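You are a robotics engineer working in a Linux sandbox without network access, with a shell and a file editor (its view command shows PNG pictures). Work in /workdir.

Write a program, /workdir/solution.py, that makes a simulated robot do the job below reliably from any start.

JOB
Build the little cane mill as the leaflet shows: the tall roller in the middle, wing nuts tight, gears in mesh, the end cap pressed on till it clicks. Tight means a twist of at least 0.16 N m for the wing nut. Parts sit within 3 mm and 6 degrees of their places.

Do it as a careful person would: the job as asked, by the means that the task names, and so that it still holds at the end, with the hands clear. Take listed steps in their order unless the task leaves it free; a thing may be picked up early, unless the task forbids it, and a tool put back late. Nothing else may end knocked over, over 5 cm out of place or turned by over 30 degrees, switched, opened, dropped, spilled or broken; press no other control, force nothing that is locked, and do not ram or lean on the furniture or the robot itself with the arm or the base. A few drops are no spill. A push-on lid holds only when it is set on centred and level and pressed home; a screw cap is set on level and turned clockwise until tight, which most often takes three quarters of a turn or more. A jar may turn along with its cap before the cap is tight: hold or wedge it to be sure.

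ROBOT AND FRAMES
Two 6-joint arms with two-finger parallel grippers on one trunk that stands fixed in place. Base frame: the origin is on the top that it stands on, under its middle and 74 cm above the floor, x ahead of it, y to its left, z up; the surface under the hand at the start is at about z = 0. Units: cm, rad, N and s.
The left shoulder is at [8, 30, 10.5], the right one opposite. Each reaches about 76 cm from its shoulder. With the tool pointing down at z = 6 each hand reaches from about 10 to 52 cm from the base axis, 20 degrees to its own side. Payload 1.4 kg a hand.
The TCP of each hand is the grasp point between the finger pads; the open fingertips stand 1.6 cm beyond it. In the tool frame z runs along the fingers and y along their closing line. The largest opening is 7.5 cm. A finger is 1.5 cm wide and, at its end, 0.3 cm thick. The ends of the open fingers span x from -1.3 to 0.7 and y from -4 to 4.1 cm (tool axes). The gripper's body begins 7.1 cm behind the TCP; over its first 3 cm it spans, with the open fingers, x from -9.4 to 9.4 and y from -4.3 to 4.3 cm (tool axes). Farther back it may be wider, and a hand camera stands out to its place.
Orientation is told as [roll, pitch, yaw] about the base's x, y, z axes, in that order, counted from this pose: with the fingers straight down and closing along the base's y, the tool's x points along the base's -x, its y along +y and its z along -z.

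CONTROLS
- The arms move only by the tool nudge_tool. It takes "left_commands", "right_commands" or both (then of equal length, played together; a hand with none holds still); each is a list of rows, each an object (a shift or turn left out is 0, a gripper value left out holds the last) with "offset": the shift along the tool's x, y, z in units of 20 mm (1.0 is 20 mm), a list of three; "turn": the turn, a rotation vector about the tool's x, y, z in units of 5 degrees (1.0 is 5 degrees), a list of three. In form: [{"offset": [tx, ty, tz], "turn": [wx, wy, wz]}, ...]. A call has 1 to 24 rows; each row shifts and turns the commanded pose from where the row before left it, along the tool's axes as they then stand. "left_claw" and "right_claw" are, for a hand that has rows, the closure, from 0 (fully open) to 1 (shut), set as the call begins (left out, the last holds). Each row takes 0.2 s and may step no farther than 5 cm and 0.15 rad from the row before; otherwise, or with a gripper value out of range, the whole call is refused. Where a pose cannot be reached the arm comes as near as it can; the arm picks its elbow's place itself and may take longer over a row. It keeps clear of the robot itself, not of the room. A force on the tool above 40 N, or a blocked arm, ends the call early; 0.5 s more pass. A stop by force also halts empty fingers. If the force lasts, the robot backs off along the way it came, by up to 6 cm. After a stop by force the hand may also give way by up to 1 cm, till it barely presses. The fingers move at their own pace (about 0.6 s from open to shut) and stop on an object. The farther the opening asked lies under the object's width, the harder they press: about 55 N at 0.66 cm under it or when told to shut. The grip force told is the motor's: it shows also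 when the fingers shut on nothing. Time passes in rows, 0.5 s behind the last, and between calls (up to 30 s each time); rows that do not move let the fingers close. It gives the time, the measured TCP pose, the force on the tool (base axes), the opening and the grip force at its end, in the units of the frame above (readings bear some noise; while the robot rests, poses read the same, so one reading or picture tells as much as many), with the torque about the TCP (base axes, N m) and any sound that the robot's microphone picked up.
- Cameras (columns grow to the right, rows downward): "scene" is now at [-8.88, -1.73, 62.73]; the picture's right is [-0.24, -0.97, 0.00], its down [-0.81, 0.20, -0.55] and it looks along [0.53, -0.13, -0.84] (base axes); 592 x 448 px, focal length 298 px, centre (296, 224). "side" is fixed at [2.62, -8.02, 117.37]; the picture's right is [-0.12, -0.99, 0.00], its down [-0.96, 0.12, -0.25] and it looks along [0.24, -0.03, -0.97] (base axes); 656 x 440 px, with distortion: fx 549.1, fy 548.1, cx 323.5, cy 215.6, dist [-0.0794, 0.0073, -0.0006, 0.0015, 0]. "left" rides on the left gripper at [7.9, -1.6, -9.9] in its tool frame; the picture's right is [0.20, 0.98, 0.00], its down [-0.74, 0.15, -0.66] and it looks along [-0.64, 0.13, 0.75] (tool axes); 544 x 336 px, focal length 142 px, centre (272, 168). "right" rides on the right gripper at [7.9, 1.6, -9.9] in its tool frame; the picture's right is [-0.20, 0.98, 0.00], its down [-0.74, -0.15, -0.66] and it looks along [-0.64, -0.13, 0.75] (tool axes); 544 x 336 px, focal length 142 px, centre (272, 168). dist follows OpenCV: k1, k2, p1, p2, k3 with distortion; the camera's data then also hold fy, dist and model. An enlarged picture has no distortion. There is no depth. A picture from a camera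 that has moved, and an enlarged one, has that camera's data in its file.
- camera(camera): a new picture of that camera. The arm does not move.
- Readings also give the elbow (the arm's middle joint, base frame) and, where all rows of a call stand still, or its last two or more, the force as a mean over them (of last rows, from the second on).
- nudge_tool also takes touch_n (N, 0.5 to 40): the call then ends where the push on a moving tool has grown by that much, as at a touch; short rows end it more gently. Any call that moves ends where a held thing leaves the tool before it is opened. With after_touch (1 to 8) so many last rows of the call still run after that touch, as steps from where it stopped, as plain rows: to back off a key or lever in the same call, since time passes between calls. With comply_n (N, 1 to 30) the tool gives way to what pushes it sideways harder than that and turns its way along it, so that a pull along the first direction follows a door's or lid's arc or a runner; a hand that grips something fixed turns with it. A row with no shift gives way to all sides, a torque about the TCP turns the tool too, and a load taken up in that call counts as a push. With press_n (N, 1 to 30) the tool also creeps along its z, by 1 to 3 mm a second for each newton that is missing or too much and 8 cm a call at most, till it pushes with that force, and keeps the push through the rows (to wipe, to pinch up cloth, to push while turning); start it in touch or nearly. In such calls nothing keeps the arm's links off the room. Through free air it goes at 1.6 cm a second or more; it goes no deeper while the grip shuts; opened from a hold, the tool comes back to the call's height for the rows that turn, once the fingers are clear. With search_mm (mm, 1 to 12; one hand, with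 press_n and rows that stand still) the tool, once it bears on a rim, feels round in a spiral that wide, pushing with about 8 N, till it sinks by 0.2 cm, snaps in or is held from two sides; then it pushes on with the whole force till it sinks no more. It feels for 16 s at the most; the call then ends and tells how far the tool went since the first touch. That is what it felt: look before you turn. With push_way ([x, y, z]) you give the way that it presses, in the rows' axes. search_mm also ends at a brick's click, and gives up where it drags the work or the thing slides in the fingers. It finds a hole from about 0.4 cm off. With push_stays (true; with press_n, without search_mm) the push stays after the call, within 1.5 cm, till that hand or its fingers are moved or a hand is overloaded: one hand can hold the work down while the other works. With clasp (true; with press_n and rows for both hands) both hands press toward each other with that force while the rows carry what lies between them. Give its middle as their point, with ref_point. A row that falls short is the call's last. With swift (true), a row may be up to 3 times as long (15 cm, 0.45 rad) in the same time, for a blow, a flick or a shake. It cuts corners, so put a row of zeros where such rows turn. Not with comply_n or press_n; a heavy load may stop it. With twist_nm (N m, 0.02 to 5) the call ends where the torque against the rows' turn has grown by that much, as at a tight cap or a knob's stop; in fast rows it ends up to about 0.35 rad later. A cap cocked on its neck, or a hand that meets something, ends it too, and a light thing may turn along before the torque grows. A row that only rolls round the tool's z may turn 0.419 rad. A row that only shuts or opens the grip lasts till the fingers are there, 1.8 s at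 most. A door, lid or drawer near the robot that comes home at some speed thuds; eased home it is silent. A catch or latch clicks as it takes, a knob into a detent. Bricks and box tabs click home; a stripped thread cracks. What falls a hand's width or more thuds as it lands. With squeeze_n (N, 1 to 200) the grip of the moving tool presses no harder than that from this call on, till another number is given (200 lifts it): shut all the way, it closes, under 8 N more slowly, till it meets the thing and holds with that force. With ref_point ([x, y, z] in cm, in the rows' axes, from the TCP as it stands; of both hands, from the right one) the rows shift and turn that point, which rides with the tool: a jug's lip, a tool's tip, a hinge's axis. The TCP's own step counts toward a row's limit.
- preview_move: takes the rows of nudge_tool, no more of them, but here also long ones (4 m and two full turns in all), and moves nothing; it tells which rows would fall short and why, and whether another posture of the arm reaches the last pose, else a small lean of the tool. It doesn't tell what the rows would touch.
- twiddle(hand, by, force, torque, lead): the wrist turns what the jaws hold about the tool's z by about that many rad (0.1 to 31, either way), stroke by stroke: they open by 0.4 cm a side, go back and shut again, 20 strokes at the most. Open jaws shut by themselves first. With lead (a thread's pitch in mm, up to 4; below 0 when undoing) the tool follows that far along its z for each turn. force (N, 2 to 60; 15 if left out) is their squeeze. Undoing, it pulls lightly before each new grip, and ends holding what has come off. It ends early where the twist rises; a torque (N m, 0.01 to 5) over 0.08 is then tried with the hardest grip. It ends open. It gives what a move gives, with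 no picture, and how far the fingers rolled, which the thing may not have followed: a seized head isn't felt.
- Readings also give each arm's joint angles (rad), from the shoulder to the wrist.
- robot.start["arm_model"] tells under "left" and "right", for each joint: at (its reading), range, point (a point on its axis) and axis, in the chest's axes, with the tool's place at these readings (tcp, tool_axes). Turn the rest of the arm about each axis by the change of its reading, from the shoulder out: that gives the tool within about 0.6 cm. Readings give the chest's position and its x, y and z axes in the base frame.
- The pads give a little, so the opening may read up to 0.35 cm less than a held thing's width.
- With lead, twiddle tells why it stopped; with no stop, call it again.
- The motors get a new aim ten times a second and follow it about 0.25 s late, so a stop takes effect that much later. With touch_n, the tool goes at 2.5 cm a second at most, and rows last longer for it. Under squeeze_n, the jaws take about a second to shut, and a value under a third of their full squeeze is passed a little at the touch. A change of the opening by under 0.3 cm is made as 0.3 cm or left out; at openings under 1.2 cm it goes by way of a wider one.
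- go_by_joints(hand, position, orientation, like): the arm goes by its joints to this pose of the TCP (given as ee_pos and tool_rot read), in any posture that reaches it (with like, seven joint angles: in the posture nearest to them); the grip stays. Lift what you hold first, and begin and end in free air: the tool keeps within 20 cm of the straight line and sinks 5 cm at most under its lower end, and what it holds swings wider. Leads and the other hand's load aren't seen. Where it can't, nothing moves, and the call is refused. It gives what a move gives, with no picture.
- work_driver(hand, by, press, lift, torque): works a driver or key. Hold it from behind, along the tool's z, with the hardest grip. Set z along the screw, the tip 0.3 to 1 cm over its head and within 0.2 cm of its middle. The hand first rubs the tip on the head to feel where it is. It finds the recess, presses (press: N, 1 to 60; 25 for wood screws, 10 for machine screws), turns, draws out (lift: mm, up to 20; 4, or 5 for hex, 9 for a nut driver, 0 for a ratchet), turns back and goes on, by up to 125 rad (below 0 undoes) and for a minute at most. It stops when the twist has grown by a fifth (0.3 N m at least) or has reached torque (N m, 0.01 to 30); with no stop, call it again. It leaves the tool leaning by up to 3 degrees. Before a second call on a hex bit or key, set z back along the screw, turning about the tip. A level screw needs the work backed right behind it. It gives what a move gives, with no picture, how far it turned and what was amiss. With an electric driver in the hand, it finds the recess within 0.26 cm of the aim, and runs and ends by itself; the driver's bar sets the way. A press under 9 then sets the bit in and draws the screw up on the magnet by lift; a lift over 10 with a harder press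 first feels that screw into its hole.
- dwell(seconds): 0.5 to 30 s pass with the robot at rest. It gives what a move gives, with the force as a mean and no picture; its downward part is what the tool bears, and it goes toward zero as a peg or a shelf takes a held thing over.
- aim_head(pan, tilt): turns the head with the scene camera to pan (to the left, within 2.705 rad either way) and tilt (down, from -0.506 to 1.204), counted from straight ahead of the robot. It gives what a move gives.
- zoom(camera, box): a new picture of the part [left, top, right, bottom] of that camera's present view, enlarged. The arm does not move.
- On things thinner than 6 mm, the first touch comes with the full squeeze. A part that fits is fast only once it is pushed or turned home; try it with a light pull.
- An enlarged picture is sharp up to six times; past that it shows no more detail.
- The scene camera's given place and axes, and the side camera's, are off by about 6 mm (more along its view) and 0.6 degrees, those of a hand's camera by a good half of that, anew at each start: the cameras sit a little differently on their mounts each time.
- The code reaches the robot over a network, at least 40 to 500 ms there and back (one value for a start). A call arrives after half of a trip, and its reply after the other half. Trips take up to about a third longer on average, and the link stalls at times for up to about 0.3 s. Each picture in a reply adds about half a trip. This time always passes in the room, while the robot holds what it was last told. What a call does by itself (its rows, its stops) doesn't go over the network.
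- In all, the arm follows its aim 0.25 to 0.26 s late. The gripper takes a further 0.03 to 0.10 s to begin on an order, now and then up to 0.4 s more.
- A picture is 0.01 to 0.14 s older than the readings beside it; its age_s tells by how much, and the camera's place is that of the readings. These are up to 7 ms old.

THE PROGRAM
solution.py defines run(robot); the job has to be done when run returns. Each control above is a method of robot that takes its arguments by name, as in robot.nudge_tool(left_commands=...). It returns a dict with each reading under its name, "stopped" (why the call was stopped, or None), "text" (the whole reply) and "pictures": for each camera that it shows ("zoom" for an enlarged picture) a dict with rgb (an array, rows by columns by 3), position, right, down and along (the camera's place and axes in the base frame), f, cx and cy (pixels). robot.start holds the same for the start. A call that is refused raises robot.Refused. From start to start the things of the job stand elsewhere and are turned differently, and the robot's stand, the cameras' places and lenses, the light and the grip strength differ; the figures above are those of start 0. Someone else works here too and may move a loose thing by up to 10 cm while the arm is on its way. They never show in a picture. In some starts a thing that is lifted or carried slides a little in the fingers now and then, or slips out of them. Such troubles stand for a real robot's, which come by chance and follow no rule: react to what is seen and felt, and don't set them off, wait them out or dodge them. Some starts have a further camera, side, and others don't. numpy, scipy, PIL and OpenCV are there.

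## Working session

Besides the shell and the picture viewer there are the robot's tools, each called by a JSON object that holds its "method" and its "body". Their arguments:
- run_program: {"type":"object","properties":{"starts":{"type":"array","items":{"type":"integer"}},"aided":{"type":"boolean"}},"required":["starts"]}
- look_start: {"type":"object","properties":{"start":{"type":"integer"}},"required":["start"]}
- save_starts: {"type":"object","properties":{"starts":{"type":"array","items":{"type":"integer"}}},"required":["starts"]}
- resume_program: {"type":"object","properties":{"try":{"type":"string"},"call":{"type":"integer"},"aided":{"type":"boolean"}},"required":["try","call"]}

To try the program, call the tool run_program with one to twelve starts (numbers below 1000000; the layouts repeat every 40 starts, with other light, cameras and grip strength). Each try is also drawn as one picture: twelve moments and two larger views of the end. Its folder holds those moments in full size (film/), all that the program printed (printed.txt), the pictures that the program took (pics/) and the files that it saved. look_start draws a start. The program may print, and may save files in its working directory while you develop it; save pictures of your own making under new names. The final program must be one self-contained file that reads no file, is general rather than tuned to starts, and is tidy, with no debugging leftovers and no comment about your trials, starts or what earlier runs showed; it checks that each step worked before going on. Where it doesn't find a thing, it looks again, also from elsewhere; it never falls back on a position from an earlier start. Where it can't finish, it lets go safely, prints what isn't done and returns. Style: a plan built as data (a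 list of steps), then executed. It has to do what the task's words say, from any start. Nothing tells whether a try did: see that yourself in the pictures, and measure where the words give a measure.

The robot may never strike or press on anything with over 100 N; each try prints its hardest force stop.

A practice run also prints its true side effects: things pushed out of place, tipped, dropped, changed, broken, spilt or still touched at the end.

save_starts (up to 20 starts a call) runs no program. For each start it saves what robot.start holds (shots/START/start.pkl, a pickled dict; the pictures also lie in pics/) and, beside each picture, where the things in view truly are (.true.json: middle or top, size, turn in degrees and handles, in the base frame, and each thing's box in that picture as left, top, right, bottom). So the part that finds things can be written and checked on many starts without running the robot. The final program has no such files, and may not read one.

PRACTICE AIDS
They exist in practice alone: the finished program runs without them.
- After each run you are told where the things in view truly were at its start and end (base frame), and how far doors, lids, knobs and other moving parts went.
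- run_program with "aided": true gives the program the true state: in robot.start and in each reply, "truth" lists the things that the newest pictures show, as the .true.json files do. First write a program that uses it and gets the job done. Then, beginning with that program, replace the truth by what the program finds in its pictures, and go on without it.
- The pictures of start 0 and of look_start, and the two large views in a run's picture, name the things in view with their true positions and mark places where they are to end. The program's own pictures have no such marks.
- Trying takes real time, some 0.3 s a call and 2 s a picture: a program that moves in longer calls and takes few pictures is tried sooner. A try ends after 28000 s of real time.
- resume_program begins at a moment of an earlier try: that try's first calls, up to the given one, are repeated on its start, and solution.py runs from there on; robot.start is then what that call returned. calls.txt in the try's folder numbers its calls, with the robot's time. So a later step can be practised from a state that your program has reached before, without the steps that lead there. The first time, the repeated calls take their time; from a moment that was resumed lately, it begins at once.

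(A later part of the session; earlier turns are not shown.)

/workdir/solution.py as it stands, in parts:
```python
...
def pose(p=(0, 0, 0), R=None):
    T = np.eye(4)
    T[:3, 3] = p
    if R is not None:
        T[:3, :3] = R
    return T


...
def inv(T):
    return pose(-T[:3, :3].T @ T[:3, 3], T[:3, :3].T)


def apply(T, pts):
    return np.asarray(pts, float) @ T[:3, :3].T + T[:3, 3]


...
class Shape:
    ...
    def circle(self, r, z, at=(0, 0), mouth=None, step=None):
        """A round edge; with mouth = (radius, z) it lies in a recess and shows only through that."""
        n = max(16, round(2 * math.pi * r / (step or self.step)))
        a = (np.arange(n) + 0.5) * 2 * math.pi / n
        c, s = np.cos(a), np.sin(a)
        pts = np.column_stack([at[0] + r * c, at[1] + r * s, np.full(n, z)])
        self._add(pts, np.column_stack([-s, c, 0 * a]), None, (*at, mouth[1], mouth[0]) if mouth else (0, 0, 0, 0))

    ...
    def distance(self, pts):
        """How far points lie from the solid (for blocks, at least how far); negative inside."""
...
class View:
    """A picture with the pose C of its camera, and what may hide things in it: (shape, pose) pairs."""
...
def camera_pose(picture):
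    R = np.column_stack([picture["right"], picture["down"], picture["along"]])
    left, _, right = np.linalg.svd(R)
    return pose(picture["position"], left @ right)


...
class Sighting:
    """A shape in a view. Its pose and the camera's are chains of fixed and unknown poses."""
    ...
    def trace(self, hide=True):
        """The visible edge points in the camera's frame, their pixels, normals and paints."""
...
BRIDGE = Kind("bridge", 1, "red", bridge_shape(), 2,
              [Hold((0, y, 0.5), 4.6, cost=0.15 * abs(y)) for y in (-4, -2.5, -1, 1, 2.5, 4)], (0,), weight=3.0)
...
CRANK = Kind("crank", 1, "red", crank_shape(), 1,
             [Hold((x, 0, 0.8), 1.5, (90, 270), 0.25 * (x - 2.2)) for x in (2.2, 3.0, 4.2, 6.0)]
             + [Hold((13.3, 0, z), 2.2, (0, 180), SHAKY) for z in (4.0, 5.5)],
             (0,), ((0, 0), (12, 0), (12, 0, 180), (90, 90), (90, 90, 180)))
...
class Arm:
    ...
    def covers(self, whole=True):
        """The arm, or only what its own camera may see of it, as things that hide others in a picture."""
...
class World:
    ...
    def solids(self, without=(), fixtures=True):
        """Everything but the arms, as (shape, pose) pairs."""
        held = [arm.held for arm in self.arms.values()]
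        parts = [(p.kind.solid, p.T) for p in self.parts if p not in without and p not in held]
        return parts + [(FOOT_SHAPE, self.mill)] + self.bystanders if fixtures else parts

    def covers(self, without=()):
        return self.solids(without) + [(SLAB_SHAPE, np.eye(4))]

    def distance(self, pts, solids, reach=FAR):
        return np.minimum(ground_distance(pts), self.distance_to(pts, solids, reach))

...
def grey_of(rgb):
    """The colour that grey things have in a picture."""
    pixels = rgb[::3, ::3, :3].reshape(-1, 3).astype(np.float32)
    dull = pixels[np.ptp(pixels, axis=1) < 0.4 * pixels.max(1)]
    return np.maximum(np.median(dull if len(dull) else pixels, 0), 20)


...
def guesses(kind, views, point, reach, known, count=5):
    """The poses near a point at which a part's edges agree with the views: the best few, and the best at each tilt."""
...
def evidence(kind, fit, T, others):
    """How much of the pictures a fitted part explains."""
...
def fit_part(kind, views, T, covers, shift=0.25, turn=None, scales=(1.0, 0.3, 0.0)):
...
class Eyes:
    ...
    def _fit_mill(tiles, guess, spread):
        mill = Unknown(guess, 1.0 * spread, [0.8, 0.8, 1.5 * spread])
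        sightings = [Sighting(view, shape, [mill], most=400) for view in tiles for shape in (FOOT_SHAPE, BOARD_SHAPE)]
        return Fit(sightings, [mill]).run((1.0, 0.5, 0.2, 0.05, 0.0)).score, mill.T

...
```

```bash
cd /workdir && cat src/f_world.py; sed -n 1,200p src/b_shape.py
```

```text
# ---------------------------------------------------------------- what stands where, and room to move

FAR = 3.0


@dataclass(eq=False)
class Part:
    """A part at T. Once it is built in it has a seat, and may be known by a finer shape than its kind's.
    Misses are the hands and tool poses with which it has been gripped in vain; home is where it was last taken from."""
    kind: Kind
    T: np.ndarray
    seat: np.ndarray = None
    detail: Shape = None
    misses: tuple = ()
    home: np.ndarray = None
    tight: bool = False

    @property
    def middle(self):
        return apply(self.T, self.kind.middle)

    @property
    def tilt(self):
        return angle_between(self.T[:3, 2], Z)


class World:
    def __init__(self):
        self.parts, self.lost, self.leads, self.arms, self.mill = [], [], [], {}, np.eye(4)
        self.board, self.stand = (BOARD_SHAPE, np.eye(4)), []
        self.bystanders = [self.board]

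    def add(self, part):
        """Take in a part that has been seen. If it lies on the cloth, the cloth is flat there."""
        self.parts.append(part)
        for i, (shape, T) in enumerate(self.bystanders[2:], 2):
            radius = np.linalg.norm((part.middle - T[:3, 3])[:2]) - 4.0
            if radius < shape.half[0] - 2.0:
                self.bystanders[i] = (heap_shape(max(radius, 2.0)), T)

    def lose(self, part):
        self.parts.remove(part)
        self.lost.append(part)

    def with_parts(self, parts):
        other = copy.copy(self)
        other.parts = parts
        return other

    def move_mill(self, T):
        for part in self.seated():
            part.T, part.seat = T @ inv(self.mill) @ part.T, T @ inv(self.mill) @ part.seat
        self.mill = T

    def seated(self, *kinds):
        return [p for p in self.parts if p.seat is not None and (not kinds or p.kind in kinds)]

    def seated_at(self, seat, *kinds):
        return min(self.seated(*kinds), key=lambda p: np.linalg.norm(p.seat[:2, 3] - seat[:2, 3]))

    def loose(self, kind=None):
        return [p for p in self.parts if p.seat is None and (kind is None or p.kind is kind)]

    def missing(self, kinds=KINDS):
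        return [kind for kind in kinds if sum(p.kind is kind for p in self.parts) < kind.count]

    def is_open(self, seat, kind, parts):
        """Whether none of these parts stands over the seat of a part of that kind."""
        over = [(p.kind.solid, p.T) for p in parts if p.T[2, 3] > seat[2, 3] + 0.1 and p.kind is not kind]
        return self.distance_to(seat[:3, 3] + np.outer(np.arange(0, 18, 0.5), Z), over).min() > 0.3

    def open_leads(self, kinds):
        """Where the pictures have hinted at a missing part, the likeliest first."""
        leads = []
        for _, part in sorted(self.leads, key=lambda lead: -lead[0]):
            apart = all(np.linalg.norm(part.middle - p.middle) > 1.5 for p in self.parts + leads)
            if apart and part.kind in self.missing(kinds):
                leads.append(part)
        return leads

    def set_stand(self, T):
        """Place the robot, whose own base frame has the pose T."""
        trunk = Shape()
        trunk.rod((0, 0, 0), (0, 0, 10), 6.0)
        trunk.rod((0, 0, 8), (-10, 0, 70), 4.0)
        for shoulder in ARM_BASE.values():
            trunk.rod(shoulder * (1, 1, 0), shoulder + 4 * Z, 4.5)
        self.stand = [(trunk.finish(), T)]
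        for arm in self.arms.values():
            arm.stand = T

    def solids(self, without=(), fixtures=True):
        """Everything but the arms, as (shape, pose) pairs."""
        held = [arm.held for arm in self.arms.values()]
        parts = [(p.kind.solid, p.T) for p in self.parts if p not in without and p not in held]
        return parts + [(FOOT_SHAPE, self.mill)] + self.bystanders if fixtures else parts

    def covers(self, without=()):
        return self.solids(without) + [(SLAB_SHAPE, np.eye(4))]

    def distance(self, pts, solids, reach=FAR):
        return np.minimum(ground_distance(pts), self.distance_to(pts, solids, reach))

    @staticmethod
    def distance_to(pts, solids, reach=FAR):
        """How far points (n, 3) lie from the solids; true up to `reach` (a number, or one for each)."""
        best = np.full(len(pts), 99.0)
        if not len(pts):
            return best
        low, high, most = pts.min(0), pts.max(0), np.max(reach)
        reach = np.broadcast_to(reach, len(pts))
        for shape, T in solids:
            centre, half = apply(T, shape.centre), np.abs(T[:3, :3]) @ shape.half
            if (centre + half + most < low).any() or (centre - half - most > high).any():
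                continue
            near = np.flatnonzero(pts[:, 2] < centre[2] + half[2] + reach)
            for axis in (1, 0):
                near = near[abs(pts[near, axis] - centre[axis]) < half[axis] + reach[near]]
            for some in np.array_split(near, len(near) // 20000 + 1) if len(near) else ():
                best[some] = np.minimum(best[some], shape.distance(apply(inv(T), pts[some])))
        return best

    def clearance(self, T, balls, solids, reach=FAR):
        """For each pose (n, 4, 4) of a set of balls, the least gap between them and the solids."""
        pts = balls[:, :3] @ T[:, :3, :3].transpose(0, 2, 1) + T[:, None, :3, 3]
        radii = np.tile(balls[:, 3], len(T))
        gaps = self.distance(pts.reshape(-1, 3), solids, radii + reach) - radii
        return np.minimum(gaps.reshape(len(T), len(balls)).min(1, initial=reach), reach)

    def arm_clearance(self, arm, q, opening, without=(), load=None, reach=FAR):
        """For readings (n, 6), the least gap round the arm, its hand and the balls that it carries."""
        points, axes, T = arm.chain(q)
        solids = self.solids(without) + self.stand
        balls = hand_balls(arm.side, round(opening, 1))
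        gaps = self.clearance(T, balls if load is None else np.vstack([balls, load]), solids, reach)
        for (a, b, r), count in zip(link_ends(points, axes)[2:], (5, 3, 3)):
            pts = np.linspace(a, b, count).reshape(-1, 3)
            gaps = np.minimum(gaps, self.distance(pts, solids, r + reach).reshape(count, len(q)).min(0) - r)
        return np.minimum(gaps, arm.room(q, opening))

    @staticmethod
    def load_of(arm):
        """Balls round the part that an arm holds, in the tool's frame."""
        skin = apply(arm.in_hand, arm.held.kind.skin[::2]) if arm.held else np.zeros((0, 3))
        return np.column_stack([skin, np.full(len(skin), 0.1)])

    def find_path(self, arm, goal):
        """Joint readings from where the arm is to the goal, clear of everything."""
        start, opening, load, rng = arm.q, arm.opening, self.load_of(arm), np.random.default_rng(1)
        ends = np.array([start, goal])
        end_gaps, end_places = self.arm_clearance(arm, ends, opening, load=load), arm.tool_at(ends)[:, :3, 3]
        most_droop = max(0.11, arm.droop(ends).max() + 0.02)

        def length(path):
            return float(np.linalg.norm(np.diff(path, axis=0) * [45, 45, 35, 20, 18, 8], axis=1).sum())

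        def room_to_spare(q):
            away = np.linalg.norm(arm.tool_at(q)[:, None, :3, 3] - end_places, axis=-1)
            needed = np.minimum((end_gaps - 0.2 * abs(end_gaps) - 0.1 + growth * away).min(1), margin)
            return np.minimum(self.arm_clearance(arm, q, opening, load=load) - needed, most_droop - arm.droop(q))

        def free(a, b):
            q = np.linspace(a, b, math.ceil(length([a, b])) + 2)
            return room_to_spare(q[len(q) // 8::len(q) // 4 + 1]).min() > 0 and room_to_spare(q).min() > 0

        def onward(path, spread):
            """Steps up or aside from the end of a path, those that gain the most room first."""
            q, T = path[-1], arm.tool_at(path[-1])
            lifted, room = arm.joints(np.array([shifted(T, Z * height) for height in (2.5, 5, 8, 12)]))
            lifts = rng.uniform(0, 1 + 3 * spread, (24, 1)) * [0, -0.5, -0.2, 0.1, 0, 0]
            vias = np.clip(q + lifts + rng.normal(0, spread, (24, 6)), JOINT_LOW + 0.1, JOINT_HIGH - 0.1)
            vias = np.vstack([lifted[room > 0.03], vias[vias[:, 2] > 0.6]])
            heights = arm.tool_at(vias)[:, 2, 3].clip(0, 35)
            gains = 25 * self.arm_clearance(arm, vias, opening, load=load) + 10 * spread * heights
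            return [(length(path + [via]) - gain, path + [via]) for via, gain in zip(vias, gains)]

        def grown(paths, spread):
            some = paths[:1] + paths[1:][-6::2] + [paths[i] for i in rng.integers(0, len(paths), len(paths) // 10)]
            longer = sorted((pair for path in some for pair in onward(path, spread)), key=lambda pair: pair[0])
            return list(itertools.islice((path for _, path in longer[:40] if free(*path[-2:])), 6))

        def straightened(path):
            for i in range(1, len(path) - 1):
                if free(path[i - 1], path[i + 1]):
                    return straightened(path[:i] + path[i + 1:])
            return path

        for growth, margin, rounds in ((0.3, 2.2, 1), (0.12, 1.5, 1), (0.04, 0.8, 3)):
            firsts, lasts = [[start]], [[goal]]
            for spread in (None, *(0.04, 0.15, 0.3, 0.45) * rounds):
                known = len(firsts), len(lasts)
                if spread:
                    firsts, lasts = firsts + grown(firsts, spread), lasts + grown(lasts, spread)
                pairs = [(a, b) for i, a in enumerate(firsts) for j, b in enumerate(lasts)
                         if not spread or i >= known[0] or j >= known[1]]
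                for a, b in sorted(pairs, key=lambda ab: length(ab[0] + ab[1][::-1]))[:200]:
                    if free(a[-1], b[-1]):
                        return straightened(a + b[::-1])
        raise Trouble(f"no free way for the {arm.side} arm")
# ---------------------------------------------------------------- shapes: solids and their edges

GREY, COLOURED, OUTLINE = 0, 1, 2
CHANNEL_WEIGHTS = np.array([[1.0, 1.0, 1.0], [0.45, 1.6, 1.6], [0.1, 1.8, 0.6]], np.float32)


def polygon(r, n, first=0.0):
    a = first + np.arange(n) * 2 * math.pi / n
    return np.column_stack([r * np.cos(a), r * np.sin(a)])


class Shape:
    """A union of cylinders and convex blocks, with the edges that a picture shows of it."""

    def __init__(self, step=0.12, paint=GREY):
        self.step, self.paint = step, paint
        self.samples, self.sides, self.rods, self.blocks, self.hulls = [], [], [], [], []

    def _add(self, pts, dirs, paint=None, mouth=(0, 0, 0, 0)):
        tail = np.tile([*mouth, self.paint if paint is None else paint], (len(pts), 1))
        self.samples.append(np.hstack([pts, np.broadcast_to(dirs, pts.shape), tail]))

    def line(self, a, b, paint=None):
        a, b = np.asarray(a, float), np.asarray(b, float)
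        n = max(1, round(np.linalg.norm(b - a) / self.step))
        self._add(a + np.outer((np.arange(n) + 0.5) / n, b - a), unit(b - a), paint)

    def loop(self, pts, paint=None):
        for a, b in zip(pts, np.roll(pts, -1, 0)):
            self.line(a, b, paint)

    def circle(self, r, z, at=(0, 0), mouth=None, step=None):
        """A round edge; with mouth = (radius, z) it lies in a recess and shows only through that."""
        n = max(16, round(2 * math.pi * r / (step or self.step)))
        a = (np.arange(n) + 0.5) * 2 * math.pi / n
        c, s = np.cos(a), np.sin(a)
        pts = np.column_stack([at[0] + r * c, at[1] + r * s, np.full(n, z)])
        self._add(pts, np.column_stack([-s, c, 0 * a]), None, (*at, mouth[1], mouth[0]) if mouth else (0, 0, 0, 0))

    def rod(self, a, b, r, solid=True, sides=True, paint=None):
        a, b = np.asarray(a, float), np.asarray(b, float)
        u, length = unit(b - a), np.linalg.norm(b - a)
        if solid:
            self.rods.append([*a, *u, length, r])
            ring = polygon(r, 16) @ rot(swing(Z, u))[:, :2].T
            self.hulls.append(np.vstack([a + ring, b + ring]))
        if sides:
            n = max(1, round(length / self.step))
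            for s in (np.arange(n) + 0.5) / n:
                self.sides.append([*(a + s * (b - a)), *u, r, self.paint if paint is None else paint])

    def drum(self, r, z0, z1, at=(0, 0), rims=(True, True), sides=True, step=None):
        self.rod((*at, z0), (*at, z1), r, sides=sides)
        for z, drawn in zip((z0, z1), rims):
            if drawn:
                self.circle(r, z, at, step=step)

    def block(self, bottom, top, edges=True):
        """A convex solid between two faces whose corners match."""
        bottom, top = np.asarray(bottom, float), np.asarray(top, float)
        corners = np.vstack([bottom, top])
        planes = np.unique(np.round(spatial.ConvexHull(corners).equations, 4), axis=0)
        self.blocks.append(planes)
        self.hulls.append(corners)
        if edges:
            self.loop(bottom)
            self.loop(top)
            for a, b in zip(bottom, top):
                self.line(a, b)

    def prism(self, outline, z0, z1, edges=True):
        self.block([(*p, z0) for p in outline], [(*p, z1) for p in outline], edges)

    def box(self, x0, x1, y0, y1, z0, z1, edges=True):
        self.prism([(x0, y0), (x1, y0), (x1, y1), (x0, y1)], z0, z1, edges)

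    def finish(self):
        self.samples = np.vstack(self.samples) if self.samples else np.zeros((0, 11))
        self.sides, self.rods = np.reshape(self.sides, (-1, 8)), np.reshape(self.rods, (-1, 8))
        most = max([len(b) for b in self.blocks], default=1)
        self.blocks = np.reshape([np.resize(b, (most, 4)) for b in self.blocks], (-1, most, 4))
        ends = np.vstack(self.hulls + [self.samples[:, :3]])
        self.centre, self.half = (ends.min(0) + ends.max(0)) / 2, (ends.max(0) - ends.min(0)) / 2
        self.radius = np.linalg.norm(self.half)
        return self

    def crossed(self, start, way, grow=-0.03, ahead=1.0):
        """Which of the rays start + t * way, 0 < t < ahead, pass through the solid."""
        hit = np.zeros(len(start), bool)
        if len(self.rods):
            a, u, length, r = self.rods[:, :3], self.rods[:, 3:6], self.rods[:, 6], self.rods[:, 7] + grow
            oz, dz = start @ u.T - (a * u).sum(1), way @ u.T
            dz = np.where(abs(dz) < 1e-9, 1e-9, dz)
            A = np.maximum((way * way).sum(1)[:, None] - dz * dz, 1e-9)
            B = (start * way).sum(1)[:, None] - way @ a.T - oz * dz
            C = (start * start).sum(1)[:, None] - 2 * start @ a.T + (a * a).sum(1) - oz * oz - r * r
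            root = np.sqrt(np.maximum(B * B - A * C, 0))
            t0, t1 = (-grow - oz) / dz, (length + grow - oz) / dz
            enter = np.maximum(np.maximum((-B - root) / A, np.minimum(t0, t1)), 0)
            leave = np.minimum(np.minimum((-B + root) / A, np.maximum(t0, t1)), ahead)
            hit |= (enter < leave).any(1)
        if len(self.blocks):
            normals = self.blocks[..., :3].reshape(-1, 3)
            size = (len(start),) + self.blocks.shape[:2]
            out = (start @ normals.T).reshape(size) + self.blocks[..., 3] - grow
            rate = (way @ normals.T).reshape(size)
            rate = np.where(abs(rate) < 1e-9, 1e-9, rate)
            t = -out / rate
            enter = np.where(rate < 0, t, 0).max(2)
            leave = np.where(rate > 0, t, ahead).min(2)
            hit |= (np.maximum(enter, 0) < np.minimum(leave, ahead)).any(1)
        return hit

    def distance(self, pts):
        """How far points lie from the solid (for blocks, at least how far); negative inside."""
        best = np.full(len(pts), np.inf)
        if len(self.rods):
            a, u, length, r = self.rods[:, :3], self.rods[:, 3:6], self.rods[:, 6], self.rods[:, 7]
            z = pts @ u.T - (a * u).sum(1)
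            square = (pts * pts).sum(1)[:, None] - 2 * pts @ a.T + (a * a).sum(1) - z * z
            side, end = np.sqrt(np.maximum(square, 0)) - r, np.maximum(-z, z - length)
            d = np.hypot(np.maximum(side, 0), np.maximum(end, 0)) + np.minimum(np.maximum(side, end), 0)
            best = d.min(1)
        if len(self.blocks):
            out = (pts @ self.blocks[..., :3].reshape(-1, 3).T).reshape((len(pts),) + self.blocks.shape[:2])
            best = np.minimum(best, (out + self.blocks[..., 3]).max(2).min(1))
        return best

    def edges_from(self, eye, thin=1):
        """Points, directions and paints of the edges that an eye (in the shape's frame) sees."""
        S, rods = self.samples[::thin], self.sides[::thin]
        pts, dirs, paints = S[:, :3], S[:, 3:6], S[:, 10]
        start, seen = pts.copy(), np.ones(len(S), bool)
        deep = S[:, 9] > 0
        if deep.any():
            way = eye - pts[deep]
            t = (S[deep, 8] - pts[deep, 2]) / np.where(abs(way[:, 2]) < 1e-6, 1e-6, way[:, 2])
            start[deep] += t[:, None] * way
            seen[deep] = (t > 0) & (np.linalg.norm(start[deep, :2] - S[deep, 6:8], axis=1) < S[deep, 9])
        if len(rods):
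            u, r = rods[:, 3:6], rods[:, 6:7]
            e = eye - rods[:, :3]
            e -= (e * u).sum(1)[:, None] * u
            far = np.maximum(np.linalg.norm(e, axis=1)[:, None], 1e-6)
            k = np.minimum(r / far, 1)
            near, aside = rods[:, :3] + r * k * e / far, r * np.sqrt(1 - k * k) * cross(u, e / far)
            limbs = np.vstack([near + aside, near - aside])
            pts, start = np.vstack([pts, limbs]), np.vstack([start, limbs])
            dirs, paints = np.vstack([dirs, u, u]), np.hstack([paints, rods[:, 7], rods[:, 7]])
            seen = np.hstack([seen, k[:, 0] < 1, k[:, 0] < 1])
        seen &= ~self.crossed(start, eye - start)
        rim = seen & (paints == OUTLINE)
        seen[rim] = ~self.crossed(pts[rim], pts[rim] - eye)
        return pts[seen], dirs[seen], paints[seen].astype(int)
```

```bash
cd /workdir && sed -n '/^class View/,/^class Unknown/p' src/c_fit.py; sed -n '/^class Fit/,$p' src/c_fit.py; ls -t tmp/*.py | head -30; cat runs/065_start412/pics/1093_zoom.json
```

```text
class View:
    """A picture with the pose C of its camera, and what may hide things in it: (shape, pose) pairs."""

    def __init__(self, picture, C, camera="", covers=(), grey=None):
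        self.rgb = np.ascontiguousarray(picture["rgb"][..., :3])
        self.f, self.centre = picture["f"], np.array([picture["cx"], picture["cy"]]) - 0.5
        self.C, self.camera, self.covers = C, camera, list(covers)
        self.size = np.array(self.rgb.shape[1::-1])
        self.grey, self._levels = grey, {}

    def level(self, blur):
        """Brightness and two colour differences, smoothed."""
        if blur not in self._levels:
            mix = np.array([[0.33, 0.4, 0.27], [0.6, -0.6, 0.0], [0.25, 0.35, -0.6]], np.float32)
            self._levels[blur] = cv2.GaussianBlur(self.rgb.astype(np.float32) @ mix.T, (0, 0), blur)
        return self._levels[blur]

    def pixels(self, seen):
        """Pixels of points given in the camera's frame."""
        return self.f * seen[..., :2] / np.maximum(seen[..., 2:], 0.5) + self.centre

    def project(self, pts):
        return self.pixels(apply(inv(self.C), pts))

    def scale(self, point):
        """Pixels to the cm at a point."""
        return self.f / max(apply(inv(self.C), point)[2], 1.0)

    def inside(self, uv, margin=3):
        return ((uv > margin) & (uv < self.size - 1 - margin)).all(-1)


def camera_pose(picture):
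    R = np.column_stack([picture["right"], picture["down"], picture["along"]])
    left, _, right = np.linalg.svd(R)
    return pose(picture["position"], left @ right)


def covered(pts, eye, covers, grow=0.05):
    """Which world points the (shape, pose) pairs hide from the eye."""
    hidden = np.zeros(len(pts), bool)
    if not len(pts):
        return hidden
    way = eye - pts
    square = (way * way).sum(1)
    for shape, T in covers:
        off = apply(T, shape.centre) - pts
        t = np.clip((off * way).sum(1) / square, 0, 1)
        near = ~hidden & (np.linalg.norm(off - t[:, None] * way, axis=1) < shape.radius + 0.3)
        if near.any():
            lift = pts[near] + way[near] * (0.25 / np.sqrt(square[near]))[:, None]
            hidden[near] = shape.crossed(apply(inv(T), lift), way[near] @ T[:3, :3], grow)
    return hidden


class Unknown:
class Fit:
    """Moves the unknown poses till the shapes' edges lie on those of the pictures."""

    def __init__(self, sightings, unknowns):
        self.sightings, self.unknowns = sightings, unknowns
        self.x = np.concatenate([unknown.x for unknown in unknowns])
        self.cov = np.eye(len(self.x))
        self.rng = np.random.default_rng(0)
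        self.support, self.counts = [0.0] * len(sightings), [0] * len(sightings)

    def _set(self, x):
        for i, unknown in enumerate(self.unknowns):
            unknown.x = x[6 * i:6 * i + 6]
            unknown.T = unknown.at(unknown.x)

    def _twists(self):
        """For each sighting, how its shape moves in the camera's frame with each parameter."""
        now = [inv(s.relative()) for s in self.sightings]
        twists = np.zeros((len(now), 6, len(self.x)))
        for k in range(len(self.x)):
            self._set(self.x + 1e-4 * (np.arange(len(self.x)) == k))
            for i, s in enumerate(self.sightings):
                D = s.relative() @ now[i]
                twists[i, :, k] = D[0, 3], D[1, 3], D[2, 3], D[2, 1], D[0, 2], D[1, 0]
        self._set(self.x)
        return twists * 1e4

    def _measure(self, spread):
        """Edge profiles of all sightings, wide enough for that covariance, and their Jacobians."""
        rows = []
        for i, (s, twist) in enumerate(zip(self.sightings, self._twists())):
            seen, uv, normals, paints = s.trace()
            self.counts[i] = len(uv)
            if not len(uv):
                continue
            push = np.column_stack([normals, -(normals * seen[:, :2]).sum(1) / seen[:, 2]]) * s.view.f / seen[:, 2:]
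            J = np.hstack([push, cross(seen, push)]) @ twist
            reach = 2.5 * np.sqrt(((J @ spread) * J).sum(1).mean())
            pitch = float(np.clip(reach / PROFILE, 0.8, 8))
            places, power = edge_peaks(*edge_profiles(s.view, uv, normals, paints, pitch))
            rows.append((J / pitch, places, power, np.full(len(uv), s.weight), np.full(len(uv), i)))
        return [np.concatenate(column) for column in zip(*rows)] if rows else None

    def _search(self, J, places, power, weight, spread):
        """The best step among random ones, drawn ever closer round the best so far."""
        few = slice(None, None, max(1, len(J) // 500))
        field = np.pad(ndimage.gaussian_filter1d(power[few], 0.9, axis=1) * 2.25, ((0, 0), (1, 1)))
        field = (np.minimum(field, 0.6) * weight[few, None]).astype(np.float32)
        Jf, base = J[few].astype(np.float32), np.arange(len(field))[:, None] * field.shape[1]
        root = np.linalg.cholesky(spread + 1e-9 * np.eye(len(spread)))

        def merit(steps):
            index = np.clip(Jf @ steps.T.astype(np.float32) + PROFILE + 0.5, 0, field.shape[1] - 1).astype(np.int32)
            return field.ravel()[base + index].sum(0) - 0.002 * len(field) * ((self.x + steps) ** 2).sum(1)

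        pool = np.vstack([0 * self.x, self.rng.standard_normal((1500, len(self.x))) @ root.T])
        for scale, kept in ((0.5, 40), (0.3, 20), (0.2, 12), (0.1, 6)):
            best = pool[np.argsort(-merit(pool))[:kept]]
            noise = self.rng.standard_normal((kept * (700 // kept), len(self.x))) @ root.T
            pool = np.vstack([best, np.repeat(best, 700 // kept, 0) + scale * noise])
        return pool[np.argmax(merit(pool))]

    def _settle(self, J, places, power, weight, step, widths):
        for width in widths:
            pull = power * np.exp(-0.5 * ((places - (J @ step)[:, None]) / width) ** 2)
            target = places[np.arange(len(J)), pull.argmax(1)]
            w = weight * pull.max(1) / (pull.max(1) + 0.15) / (2.5 * width) ** 2
            H = J.T @ (J * w[:, None]) + np.eye(len(step))
            step = np.linalg.solve(H, J.T @ (w * target) - self.x)
        self.cov = np.linalg.inv(H)
        return step

    def run(self, scales=(1.0, 0.35, 0.0)):
        """One round for each scale of the search (in units of the first guess's spread; 0: none)."""
        for scale in scales:
            spread = scale ** 2 * np.eye(len(self.x))
            measured = self._measure(spread)
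            if measured is None:
                break
            J, places, power, weight, owner = measured
            step = self._search(J, places, power, weight, spread) if scale else 0 * self.x
            step = self._settle(J, places, power, weight, step, (1.6, 1.2, 1.2, 0.9, 0.9, 0.9))
            self.x = self.x + step
            self._set(self.x)
            hits = (np.sqrt(power) * np.exp(-0.5 * ((places - (J @ step)[:, None]) / 1.2) ** 2)).max(1)
            self.support = [hits[owner == i].mean() if n else 0.0 for i, n in enumerate(self.counts)]
        return self

    def best_of(self, starts, scales, enough=1.0):
        """Run from each of some starts, till one turns out well enough, and keep the best."""
        self.best = (-np.inf,)
        for self.x in starts:
            self._set(self.x)
            merit = self.run(scales).score - 0.002 * (self.x ** 2).sum()
            if merit > self.best[0]:
                self.best = (merit, self.x, self.cov, self.support, list(self.counts))
            if merit > enough:
                break
        _, self.x, self.cov, self.support, self.counts = self.best
        self._set(self.x)
        return self

    def hunt(self, scales, tries, enough=1.0):
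        """Run from ever new starts, round the first guess and round the best fit so far."""
        def starts(first):
            for attempt in range(tries):
                jump = self.rng.standard_normal(len(first)) * scales[0]
                yield first + 0.8 * jump * bool(attempt) if attempt % 2 == 0 else self.best[1] + 0.4 * jump

        return self.best_of(starts(self.x), scales, enough)

    def score_of(self, sightings):
        """The share of their edges that the pictures bear out."""
        counts = [count * (s in sightings) for s, count in zip(self.sightings, self.counts)]
        return float(np.dot(self.support, counts) / max(sum(counts), 1))

    @property
    def score(self):
        return self.score_of(self.sightings)

    def doubt(self, unknown):
        """The covariance of an unknown's shift and turn."""
        i = 6 * self.unknowns.index(unknown)
        return unknown.spread @ self.cov[i:i + 6, i:i + 6] @ unknown.spread.T
tmp/span.py
tmp/wrap.py
tmp/fm.py
tmp/weak.py
tmp/e3.py
tmp/e2.py
tmp/g2.py
tmp/g1.py
tmp/ff2.py
tmp/off.py
tmp/rep.py
tmp/e1.py
tmp/ff.py
tmp/fo.py
tmp/w1.py
tmp/w3.py
tmp/w2.py
tmp/tr.py
tmp/cm.py
tmp/ev.py
tmp/t.py
tmp/sh.py
tmp/pl3.py
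tmp/cb.py
tmp/st.py
tmp/mc.py
tmp/sc2.py
tmp/sc.py
tmp/why.py
tmp/s4.py
{"position": [-9.07, -0.91, 61.77], "right": [-0.1314, -0.9913, 0.0], "down": [-0.8711, 0.1155, -0.4773], "along": [0.4732, -0.0627, -0.8787], "f": 1477.4, "cx": -355.1, "cy": 394.9, "age_s": 0.108}
```

```bash
cd /workdir && cat src/e_arm.py
```

```text
# ---------------------------------------------------------------- the hands' and arms' bodies

OPEN = 7.5
FINGERTIP = np.array([0.0, 0.0, 1.6])
CAMERA_BOX = {"left": (8.25, -1.7, -10.3), "right": (8.25, 1.7, -10.3)}
PARKED = {"left": [(1.9, -0.1, 1.75, 0.95, 0, 0), (1.0, -0.5, 1.2, 1.2, 0, 0)],
          "right": [(-2.35, 0.2, 1.55, 0.9, 0, 0), (-1.2, -0.5, 1.2, 1.2, 0, 0)]}


def finger_thickness(z):
    return float(np.interp(z, [-4.5, -2.0, 0.0, 1.6], [2.4, 1.4, 0.7, 0.3]))


def finger_shape(sign):
    """A finger in the tool's frame, with its pad at y = 0."""
    s = Shape(0.3)
    for outline in ([(0.65, 1.6), (-0.7, 1.6), (-4.5, -2.4), (-4.5, -6.3), (0.9, -6.3)],
                    [(-4.5, -2.4), (-9.5, -4.5), (-9.5, -6.3), (-4.5, -6.3)]):
        s.block([(x, 0, z) for x, z in outline], [(x, sign * finger_thickness(z), z) for x, z in outline], False)
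    return s.finish()


def open_fingers_shape():
    """The outline that the hand's camera sees of its open fingers, in the tool's frame."""
    s = Shape(0.08)
    corners = np.array([(0.577, 2.304, -4.942), (0.564, 0.761, -1.227), (0.537, 0.278, 1.574), (0.468, 0.021, 1.553),
                        (-0.708, -0.018, 1.37), (-3.763, 0.129, -2.051)]) + Y * OPEN / 2
    for (a, b), sign in itertools.product(zip(corners, corners[1:]), (1, -1)):
        s.line(a * (1, sign, 1), b * (1, sign, 1))
    return s.finish()


def palm_shape():
    s = Shape(0.3)
    s.box(-9.6, 1.0, -4.4, 4.4, -8.3, -5.3, False)
    s.drum(3.1, -19.0, -8.3, (-HAND_OFFSET, 0))
    return s.finish()


FINGER_SHAPES, PALM_SHAPE = {sign: finger_shape(sign) for sign in (1, -1)}, palm_shape()


def hand_covers(T, opening):
    fingers = [(shape, T @ pose(Y * sign * opening / 2)) for sign, shape in FINGER_SHAPES.items()]
    return fingers + [(PALM_SHAPE, T)]


@lru_cache(maxsize=None)
def hand_balls(side, opening):
    """Balls (x, y, z, radius) that fill a hand, in the tool's frame."""
    balls = []
    for z in (1.42, 1.0, 0.55, 0.05, -0.5, -1.15, -1.9, -2.75, -3.7, -4.7):
        r = finger_thickness(z) / 2
        back = np.interp(z, [-4.5, -2.4, 1.6], [-9.5, -4.5, -0.7]) + 1.1 * r
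        for x in np.linspace(back, 0.7 - 0.8 * r, min(6, round((0.7 - back) / 0.45))):
            balls += [(x, sign * (opening / 2 + r), z, r) for sign in (1, -1)]
    balls += [(x, y, -7.0, 2.0) for x in np.linspace(-8.2, -0.4, 5) for y in (-3.1, -1.0, 1.0, 3.1)]
    balls += [(-HAND_OFFSET, 0, z, 3.5) for z in (-10, -13, -16)] + [(-8, 0, -9.5, 2.0)]
    balls += [(*p, 1.2) for p in np.linspace((-0.5, 0, -11.5), CAMERA_BOX[side], 7)[:-1]]
    return np.array(balls + [(*CAMERA_BOX[side], 2.2)])


def link_ends(points, axes):
    """The thick parts of an arm as (from, to, radius)."""
    base, shoulder, elbow, bend, wrist = (points[..., i, :] for i in range(5))
    motor = wrist - 7.0 * axes[..., 4, :]
    return [(base - 8 * Z, shoulder, 4.5), (shoulder, elbow, 4.2), (elbow, bend, 4.2), (bend, motor, 3.8),
            (wrist, motor, 3.3)]


def line_distance(pts, a, b):
    off, along = pts - a, b - a
    share = np.clip((off * along).sum(-1) / (along * along).sum(-1), 0, 1)
    return np.linalg.norm(off - share[..., None] * along, axis=-1)


def body_clearance(side, points, axes, T, opening):
    """For an arm's postures in the base frame, how far its hand keeps from it, the foot plates and the parked arm,
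    and its wrist from the axis of its base, near which the arm can't follow a path."""
    finger = np.array([(-0.1, -0.2, 0.1, 1.8), (-3.7, 1.3, -2.7, 1.2), (-0.2, 1.4, -5.7, 2.1), (-6.5, 1.0, -6.5, 2.8)])
    balls = np.vstack([finger + (0, opening / 2, 0, 0), (-7.2, 1.6, -8.3, 3.5), (-1.7, 1.2, -8.3, 3.7)])
    balls = np.vstack([balls, balls * (1, -1, 1, 1), (*CAMERA_BOX[side][:2], -11.0, 2.0)])
    pts = balls[:, :3] @ T[:, :3, :3].transpose(0, 2, 1) + T[:, None, :3, 3]
    other = "left" if side == "right" else "right"
    shoulder, elbow, parked = points[:, 1:2], points[:, 2:3], chain(other, PARKED[other][0])[0][1:3]
    gaps = [np.linalg.norm(np.maximum(abs(pts - base + 6 * Z) - (1.3, 7.9, 0), 0), axis=-1) - 2.3
            for base in ARM_BASE.values()]
    gaps += [line_distance(pts, shoulder, elbow) - 4.1, line_distance(pts, *parked) - 5.2]
    wrist = np.stack([points[:, 3], points[:, 4], points[:, 4] - 7.0 * axes[:, 4]], 1)
    camera = np.linalg.norm(pts[:, -1:] - shoulder, axis=-1) - 7.4
    off_axis = ((points[:, 4:5] - points[:, :1]) * cross(axes[:, 1:2], Z)).sum(-1) - 3.0
    return np.hstack([np.min(gaps, 0) - balls[:, 3], camera, off_axis, line_distance(wrist, *parked) - 9.0]).min(1)


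# ---------------------------------------------------------------- an arm: its errors and its moves

ERROR_SIZES = np.r_[[0.7] * 3, [0.8 * DEG] * 3, [2.0 * DEG] * 6, [0.3] * 3, [0.3 * DEG] * 3, [0.5 * DEG] * 3]
STIFFNESS = np.array([300.0, 350.0, 220.0, 17.0, 10.0, 10.0])


class Trouble(Exception):
    """A step went otherwise than planned."""


class Link:
    """The robot, with its latest readings and the number of clicks that it has heard."""

    def __init__(self, robot):
        self.robot, self.last, self.clicks = robot, robot.start, 0

    def call(self, name, **arguments):
        try:
            reply = getattr(self.robot, name)(**arguments)
        except self.robot.Refused as refusal:
            raise Trouble(f"{name} was refused: {refusal}") from refusal
        if "left_ee_pos" in reply:
            self.last = reply
        self.clicks += bool(re.search(r"heard:.*(snap|click)", reply["text"]))
        return reply


@dataclass(eq=False)
class Sight:
    """By a view taken at the readings q, the camera was at C; cov is the doubt of that, as a twist round `about`."""
    view: View
    q: np.ndarray
    C: np.ndarray
    about: np.ndarray
    cov: np.ndarray
    score: float


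def rows_through(poses):
    steps = [inv(A) @ B for A, B in zip(poses, poses[1:])]
    return [{"offset": (D[:3, 3] / 2).tolist(), "turn": (rotvec(D) / (5 * DEG)).tolist()} for D in steps]


class Arm:
    """One arm. Its methods take true poses in the world; the readings differ from those by
    errors of its stand, joints and camera mount, which it learns from pictures of the mill."""

    def __init__(self, link, side):
        self.link, self.side = link, side
        self.stand, self.bias = np.eye(4), np.eye(4)
        self.first_mount, self.mount_doubt = inv(self.read()) @ camera_pose(link.robot.start["pictures"][side]), 1.0
        self.errors, self.caution = np.zeros(len(ERROR_SIZES)), 0.0
        self.held, self.in_hand, self.held_width, self.sent = None, None, 0.0, self.read()

    # ---- where it is

    def read(self):
        return read_pose(self.link.last, self.side)

    @property
    def q(self):
        return joints_for(self.side, self.read())[0]

    @property
    def opening(self):
        return float(self.link.last[self.side + "_grip_width"])

    @property
    def base(self):
        e = self.errors
        return self.bias @ self.stand @ shifted(turned(np.eye(4), e[3:6], ARM_BASE[self.side]), e[:3])

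    @property
    def mount(self):
        return pose(self.mount_doubt * self.errors[12:15], rot(self.errors[15:18])) @ self.first_mount

    def _slack(self, q):
        """By how much the true joint angles exceed the readings: offsets, and sag under the arm's weight."""
        lean = np.sin(np.cumsum(q[..., 1:4], -1) - [0, FOREARM_BEND, FOREARM_BEND])
        load = np.cumsum((lean * [1.0, 0.6, 0.2])[..., ::-1], -1)[..., ::-1]
        slack = np.broadcast_to(self.errors[6:12], q.shape).copy()
        slack[..., 1:4] += load * self.errors[18:21]
        return slack

    def chain(self, q):
        points, axes, T = chain(self.side, q + self._slack(q))
        base = self.base
        return apply(base, points), axes @ base[:3, :3].T, base @ T

    def tool_at(self, q):
        return self.chain(np.asarray(q, float))[2]

    @property
    def tool(self):
        return self.tool_at(self.q)

    def joints(self, T):
        """The readings at which the tool has these poses, and how far inside the limits they lie."""
        true, room = joints_for(self.side, inv(self.base) @ T)
        q = true - self._slack(true - self._slack(true))
        room = np.minimum(room, np.minimum(q - JOINT_LOW, JOINT_HIGH - q).min(-1))
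        return q, np.minimum(room, q[..., 2] - FOREARM_BEND - 0.25)

    def room(self, q, opening):
        """How far the hand keeps from the robot itself: truly, and by the readings, which its own guard goes by."""
        (points, axes, T), back = self.chain(q), inv(self.stand)
        truly = body_clearance(self.side, apply(back, points), axes @ back[:3, :3].T, back @ T, opening) - 0.25
        return np.minimum(truly, body_clearance(self.side, *chain(self.side, q), opening)) - self.caution

    def droop(self, q):
        """The torque (N m) with which the held part's weight tries to pivot it between the pads."""
        if not self.held:
            return np.zeros(len(q))
        lever = apply(self.in_hand, self.held.kind.centre) / 100
        return abs(self.tool_at(q)[:, 2, :3] @ cross(lever, Y)) * self.held.kind.weight

    def covers(self, whole=True):
        """The arm, or only what its own camera may see of it, as things that hide others in a picture."""
        points, axes, T = self.chain(self.q)
        links = Shape()
        for a, b, r in link_ends(points, axes)[:None if whole else 2]:
            along = 0.8 * r * unit(b - a)
            links.rod(a - along, b + along, r + 0.8)
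        if whole:
            box = apply(T, CAMERA_BOX[self.side])
            links.rod(apply(T, (-1, 0, -11.5)), box, 1.0)
            links.rod(box - 1.6 * T[:3, 2], box + 1.6 * T[:3, 2], 1.8)
        return [(links.finish(), np.eye(4))] + hand_covers(T, self.opening)

    def seen_at(self, T):
        """Take in where the tool truly is; this holds for the poses near by."""
        self.bias = T @ inv(self.tool) @ self.bias

    def camera_at(self, q):
        return self.tool_at(q) @ self.mount

    def learn(self, sights):
        """Fit the errors to some sights. Returns how far each then disagrees, in units of its doubt."""
        qs, seen, abouts = (np.array([getattr(sight, name) for sight in sights]) for name in ("q", "C", "about"))
        floor = np.diag([0.06] * 3 + [0.12 * DEG] * 3) ** 2
        whiten, unseen = np.linalg.inv(np.linalg.cholesky([sight.cov + floor for sight in sights])), np.linalg.inv(seen)

        def misfits(x):
            self.errors = x * ERROR_SIZES
            D = self.camera_at(qs) @ unseen
            shift = np.einsum("nij,nj->ni", D[:, :3, :3], abouts) + D[:, :3, 3] - abouts
            return np.einsum("nij,nj->ni", whiten, np.hstack([shift, Rotation.from_matrix(D[:, :3, :3]).as_rotvec()]))

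        def softened(x):
            each = misfits(x)
            return np.r_[(each / (1 + (each ** 2).mean(1, keepdims=True) / 4) ** 0.25).ravel(), x]

        best = optimize.least_squares(softened, self.errors / ERROR_SIZES, max_nfev=15).x
        return np.sqrt((misfits(best) ** 2).mean(1))

    # ---- moving

    def aim(self, q, force=0.0):
        """The poses to command for these readings. The joints give way under the held part's weight,
        and under the force with which it is to press down."""
        points, axes, T = chain(self.side, q)
        if not self.held:
            return T
        centre = T[..., :3, :] @ np.r_[apply(self.in_hand, self.held.kind.centre), 1.0]
        torques = (cross((centre[..., None, :] - points) / 100, Z * (force - self.held.kind.weight)) * axes).sum(-1)
        return chain(self.side, q - torques / STIFFNESS)[2]

    def send(self, rows, opening=None, **options):
        """Play rows; returns the last reply. Ends at the first call that is stopped."""
        if opening is not None:
            options[self.side + "_claw"] = float(np.clip(1 - opening / OPEN, 0, 1))
        for first in range(0, len(rows), 24):
            reply = self.link.call("nudge_tool", **{self.side + "_commands": rows[first:first + 24]}, **options)
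            if "robot's body" in reply["text"]:
                self.caution += 0.3
                raise Trouble(f"the {self.side} hand came too near its own arm")
            if reply["stopped"]:
                break
        return reply

    def play(self, poses, opening=None, **options):
        """Command these poses, going on from the last one commanded."""
        rows, self.sent = rows_through([self.sent, *poses]), poses[-1]
        reply = self.send(rows, opening, **options)
        if reply["stopped"]:
            self.sent = self.aim(self.q)
        return reply

    def follow(self, path, pace=1.0):
        """Go along a path of joint readings, slower near its ends and corners."""
        self.sent, poses = self.aim(path[0]), []
        for a, b in zip(path, path[1:]):
            T = chain(self.side, np.linspace(a, b, 41))[2]
            turn = Rotation.from_matrix(T[:-1, :3, :3].transpose(0, 2, 1) @ T[1:, :3, :3]).magnitude()
            effort = np.maximum(np.linalg.norm(np.diff(T[:, :3, 3], axis=0), axis=1) / 4.2, turn / 0.14)
            done = np.r_[0, np.cumsum(effort / pace + 1e-9)]
            count = math.ceil(done[-1] + 1.0)
            speed = np.minimum(np.minimum(np.arange(count) + 1, np.arange(count, 0, -1)) / 2, 1)
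            shares = np.interp(np.cumsum(speed) / speed.sum() * done[-1], done, np.linspace(0, 1, 41))
            poses += list(self.aim(a + np.outer(shares, b - a)))
        reply = self.play(poses)
        if reply["stopped"] or gap(self.read(), chain(self.side, path[-1])[2])[0] > 2.5:
            raise Trouble(f"the {self.side} arm fell short of its way ({reply['stopped']})")

    def reach(self, *targets, force=0.0, step=1.5, **options):
        """Command straight lines through true poses. What the hand touches holds it back like a spring."""
        poses, A, pushed = [], self.tool, self.sent
        for B in targets:
            far, turn = np.maximum(gap(A, B), gap(pushed, self.aim(self.joints(B)[0], force)))
            shares = np.linspace(0, 1, max(1, math.ceil(max(far / step, turn / 0.11))) + 1)[1:]
            line = self.aim(self.joints(np.array([blend(A, B, s) for s in shares]))[0], force)
            lag = pushed @ inv(self.aim(self.joints(A)[0], force))
            poses += [blend(lag @ T, T, s) for T, s in zip(line, shares)]
            A, pushed = B, poses[-1]
        return self.play(poses, **options)

    def glide(self, *targets, **options):
        """Go through true poses in free air, making up for what the hand is off by now."""
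        self.sent = self.aim(self.q)
        return self.reach(*targets, **options)

    def settle(self, T, within=0.06, tries=3):
        """Correct the pose till the readings agree with T."""
        for _ in range(tries):
            far, turn = gap(self.tool, T)
            if far < within and turn < 5 * within * DEG + 0.2 * DEG:
                return
            self.glide(T)

    def sweep(self, poses, opening, **options):
        """Set the fingers, and once they are there go through true poses, one to a row."""
        self.sent = self.aim(self.q)
        return self.play([self.sent] * 3 + list(self.aim(self.joints(np.array(poses))[0])), opening, **options)

    def set_opening(self, opening, **options):
        return self.send([{}], opening, **options)
```

```bash
cd /workdir && python3 build.py dev >/dev/null && cp solution.py tmp/dev.py && python3 build.py final >/dev/null; cat > tmp/offl.py <<'E'
import sys, json, os
sys.path.insert(0,'/workdir/tmp'); os.chdir('/workdir/tmp')
from dev import *
import dev
def say(*a): print(*a)
dev.say=say
def load(run,n,fix=None,name=None):
    f='/workdir/runs/%s/pics/%03d_zoom'%(run,n); p=json.load(open(f+'.json')); p['rgb']=cv2.imread(f+'.png')[...,::-1].copy()
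    C=camera_pose(p); cam=name or ('side' if p['position'][2]>90 else 'scene' if p['position'][0]<-3 and p['position'][2]>50 else 'right')
    return View(p,(fix[cam] if fix else np.eye(4))@C,cam,[],grey_of(p['rgb']))
def fixes(run,ns,mill):
    out={}
    for n in ns:
        v=load(run,n); s,T=max((Eyes._fit_mill([v],pose(mill),sp) for sp in (1,1.7)),key=lambda p:p[0]); out[v.camera]=inv(T); print(v.camera,s,T[:3,3])
    out['right']=out['left']=inv(pose(mill))
    return out
def draw(views,shape,Ts,f='/workdir/tmp/m.png'):
    rows=[]
    for T in Ts:
        ims=[]
        for v in views:
            im=v.rgb[...,::-1].copy()
            for p in Sighting(v,shape,[T],most=600).trace()[1]: cv2.circle(im,tuple((p*16).astype(int)),12,(0,255,0),-1,cv2.LINE_AA,4)
            ims.append(cv2.copyMakeBorder(im,0,448-im.shape[0],0,0,0))
        rows.append(np.hstack(ims))
    cv2.imwrite(f,np.vstack(rows))
E
cat > tmp/c1.py <<'E'
from offl import *
run='065_start412'
fix=fixes(run,[1091,1092],(32.5,-2,1.2))
w=World()
views=[load(run,n,fix) for n in (1107,1108)]
point=np.array([45.7-32.5,-41.2+2,1.2])
t=time.time()
out=[]
for T in guesses(CRANK,views,point,1.2+0.25*BRIDGE.shape.radius,[]):
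    fit,T=fit_part(CRANK,views,T,w.covers())
    skin=apply(T,CRANK.skin)
    amiss = max(-w.distance(skin, []).min(), w.distance(skin, w.solids()).min())
    print('%.2f'%fit.score,fit.support,'%.1f'%evidence(CRANK,fit,T,w.covers()),'%.2f'%amiss,apply(T,CRANK.middle),T[:3,0],T[:3,2]); out.append(T)
print(time.time()-t)
draw(views,CRANK.shape,out[:3])
E
export OMP_NUM_THREADS=1 OPENBLAS_NUM_THREADS=1; python3 tmp/c1.py
```

```text
scene 0.43244186508861365 [32.94 -1.36 -0.73]
side 0.37862441449252804 [32.5  -1.24  0.56]
0.54 [np.float64(0.5697470780082488), np.float64(0.5178506620301739)] 14.0 0.12 [ 13.16 -39.     0.99] [-0.4  -0.92 -0.02] [ 0.91 -0.39 -0.16]
0.55 [np.float64(0.5716614002056092), np.float64(0.5190006883761775)] 14.1 0.12 [ 13.16 -39.01   0.98] [-0.4  -0.92 -0.02] [ 0.91 -0.39 -0.17]
0.29 [np.float64(0.3448195998445857), np.float64(0.23543415662052808)] -2.4 0.03 [ 11.16 -38.28   3.48] [-0.4  -0.91 -0.02] [-0.05  0.01  1.  ]
0.38 [np.float64(0.44412957044857887), np.float64(0.3163379025213556)] 0.0 0.06 [ 13.19 -38.88   1.61] [-0.36 -0.93 -0.06] [ 0.93 -0.36  0.05]
0.29 [np.float64(0.3448930885456626), np.float64(0.23155919458294486)] -2.4 0.04 [ 11.17 -38.28   3.49] [-0.4  -0.92 -0.02] [-0.05  0.    1.  ]
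1.0639069080352783
```

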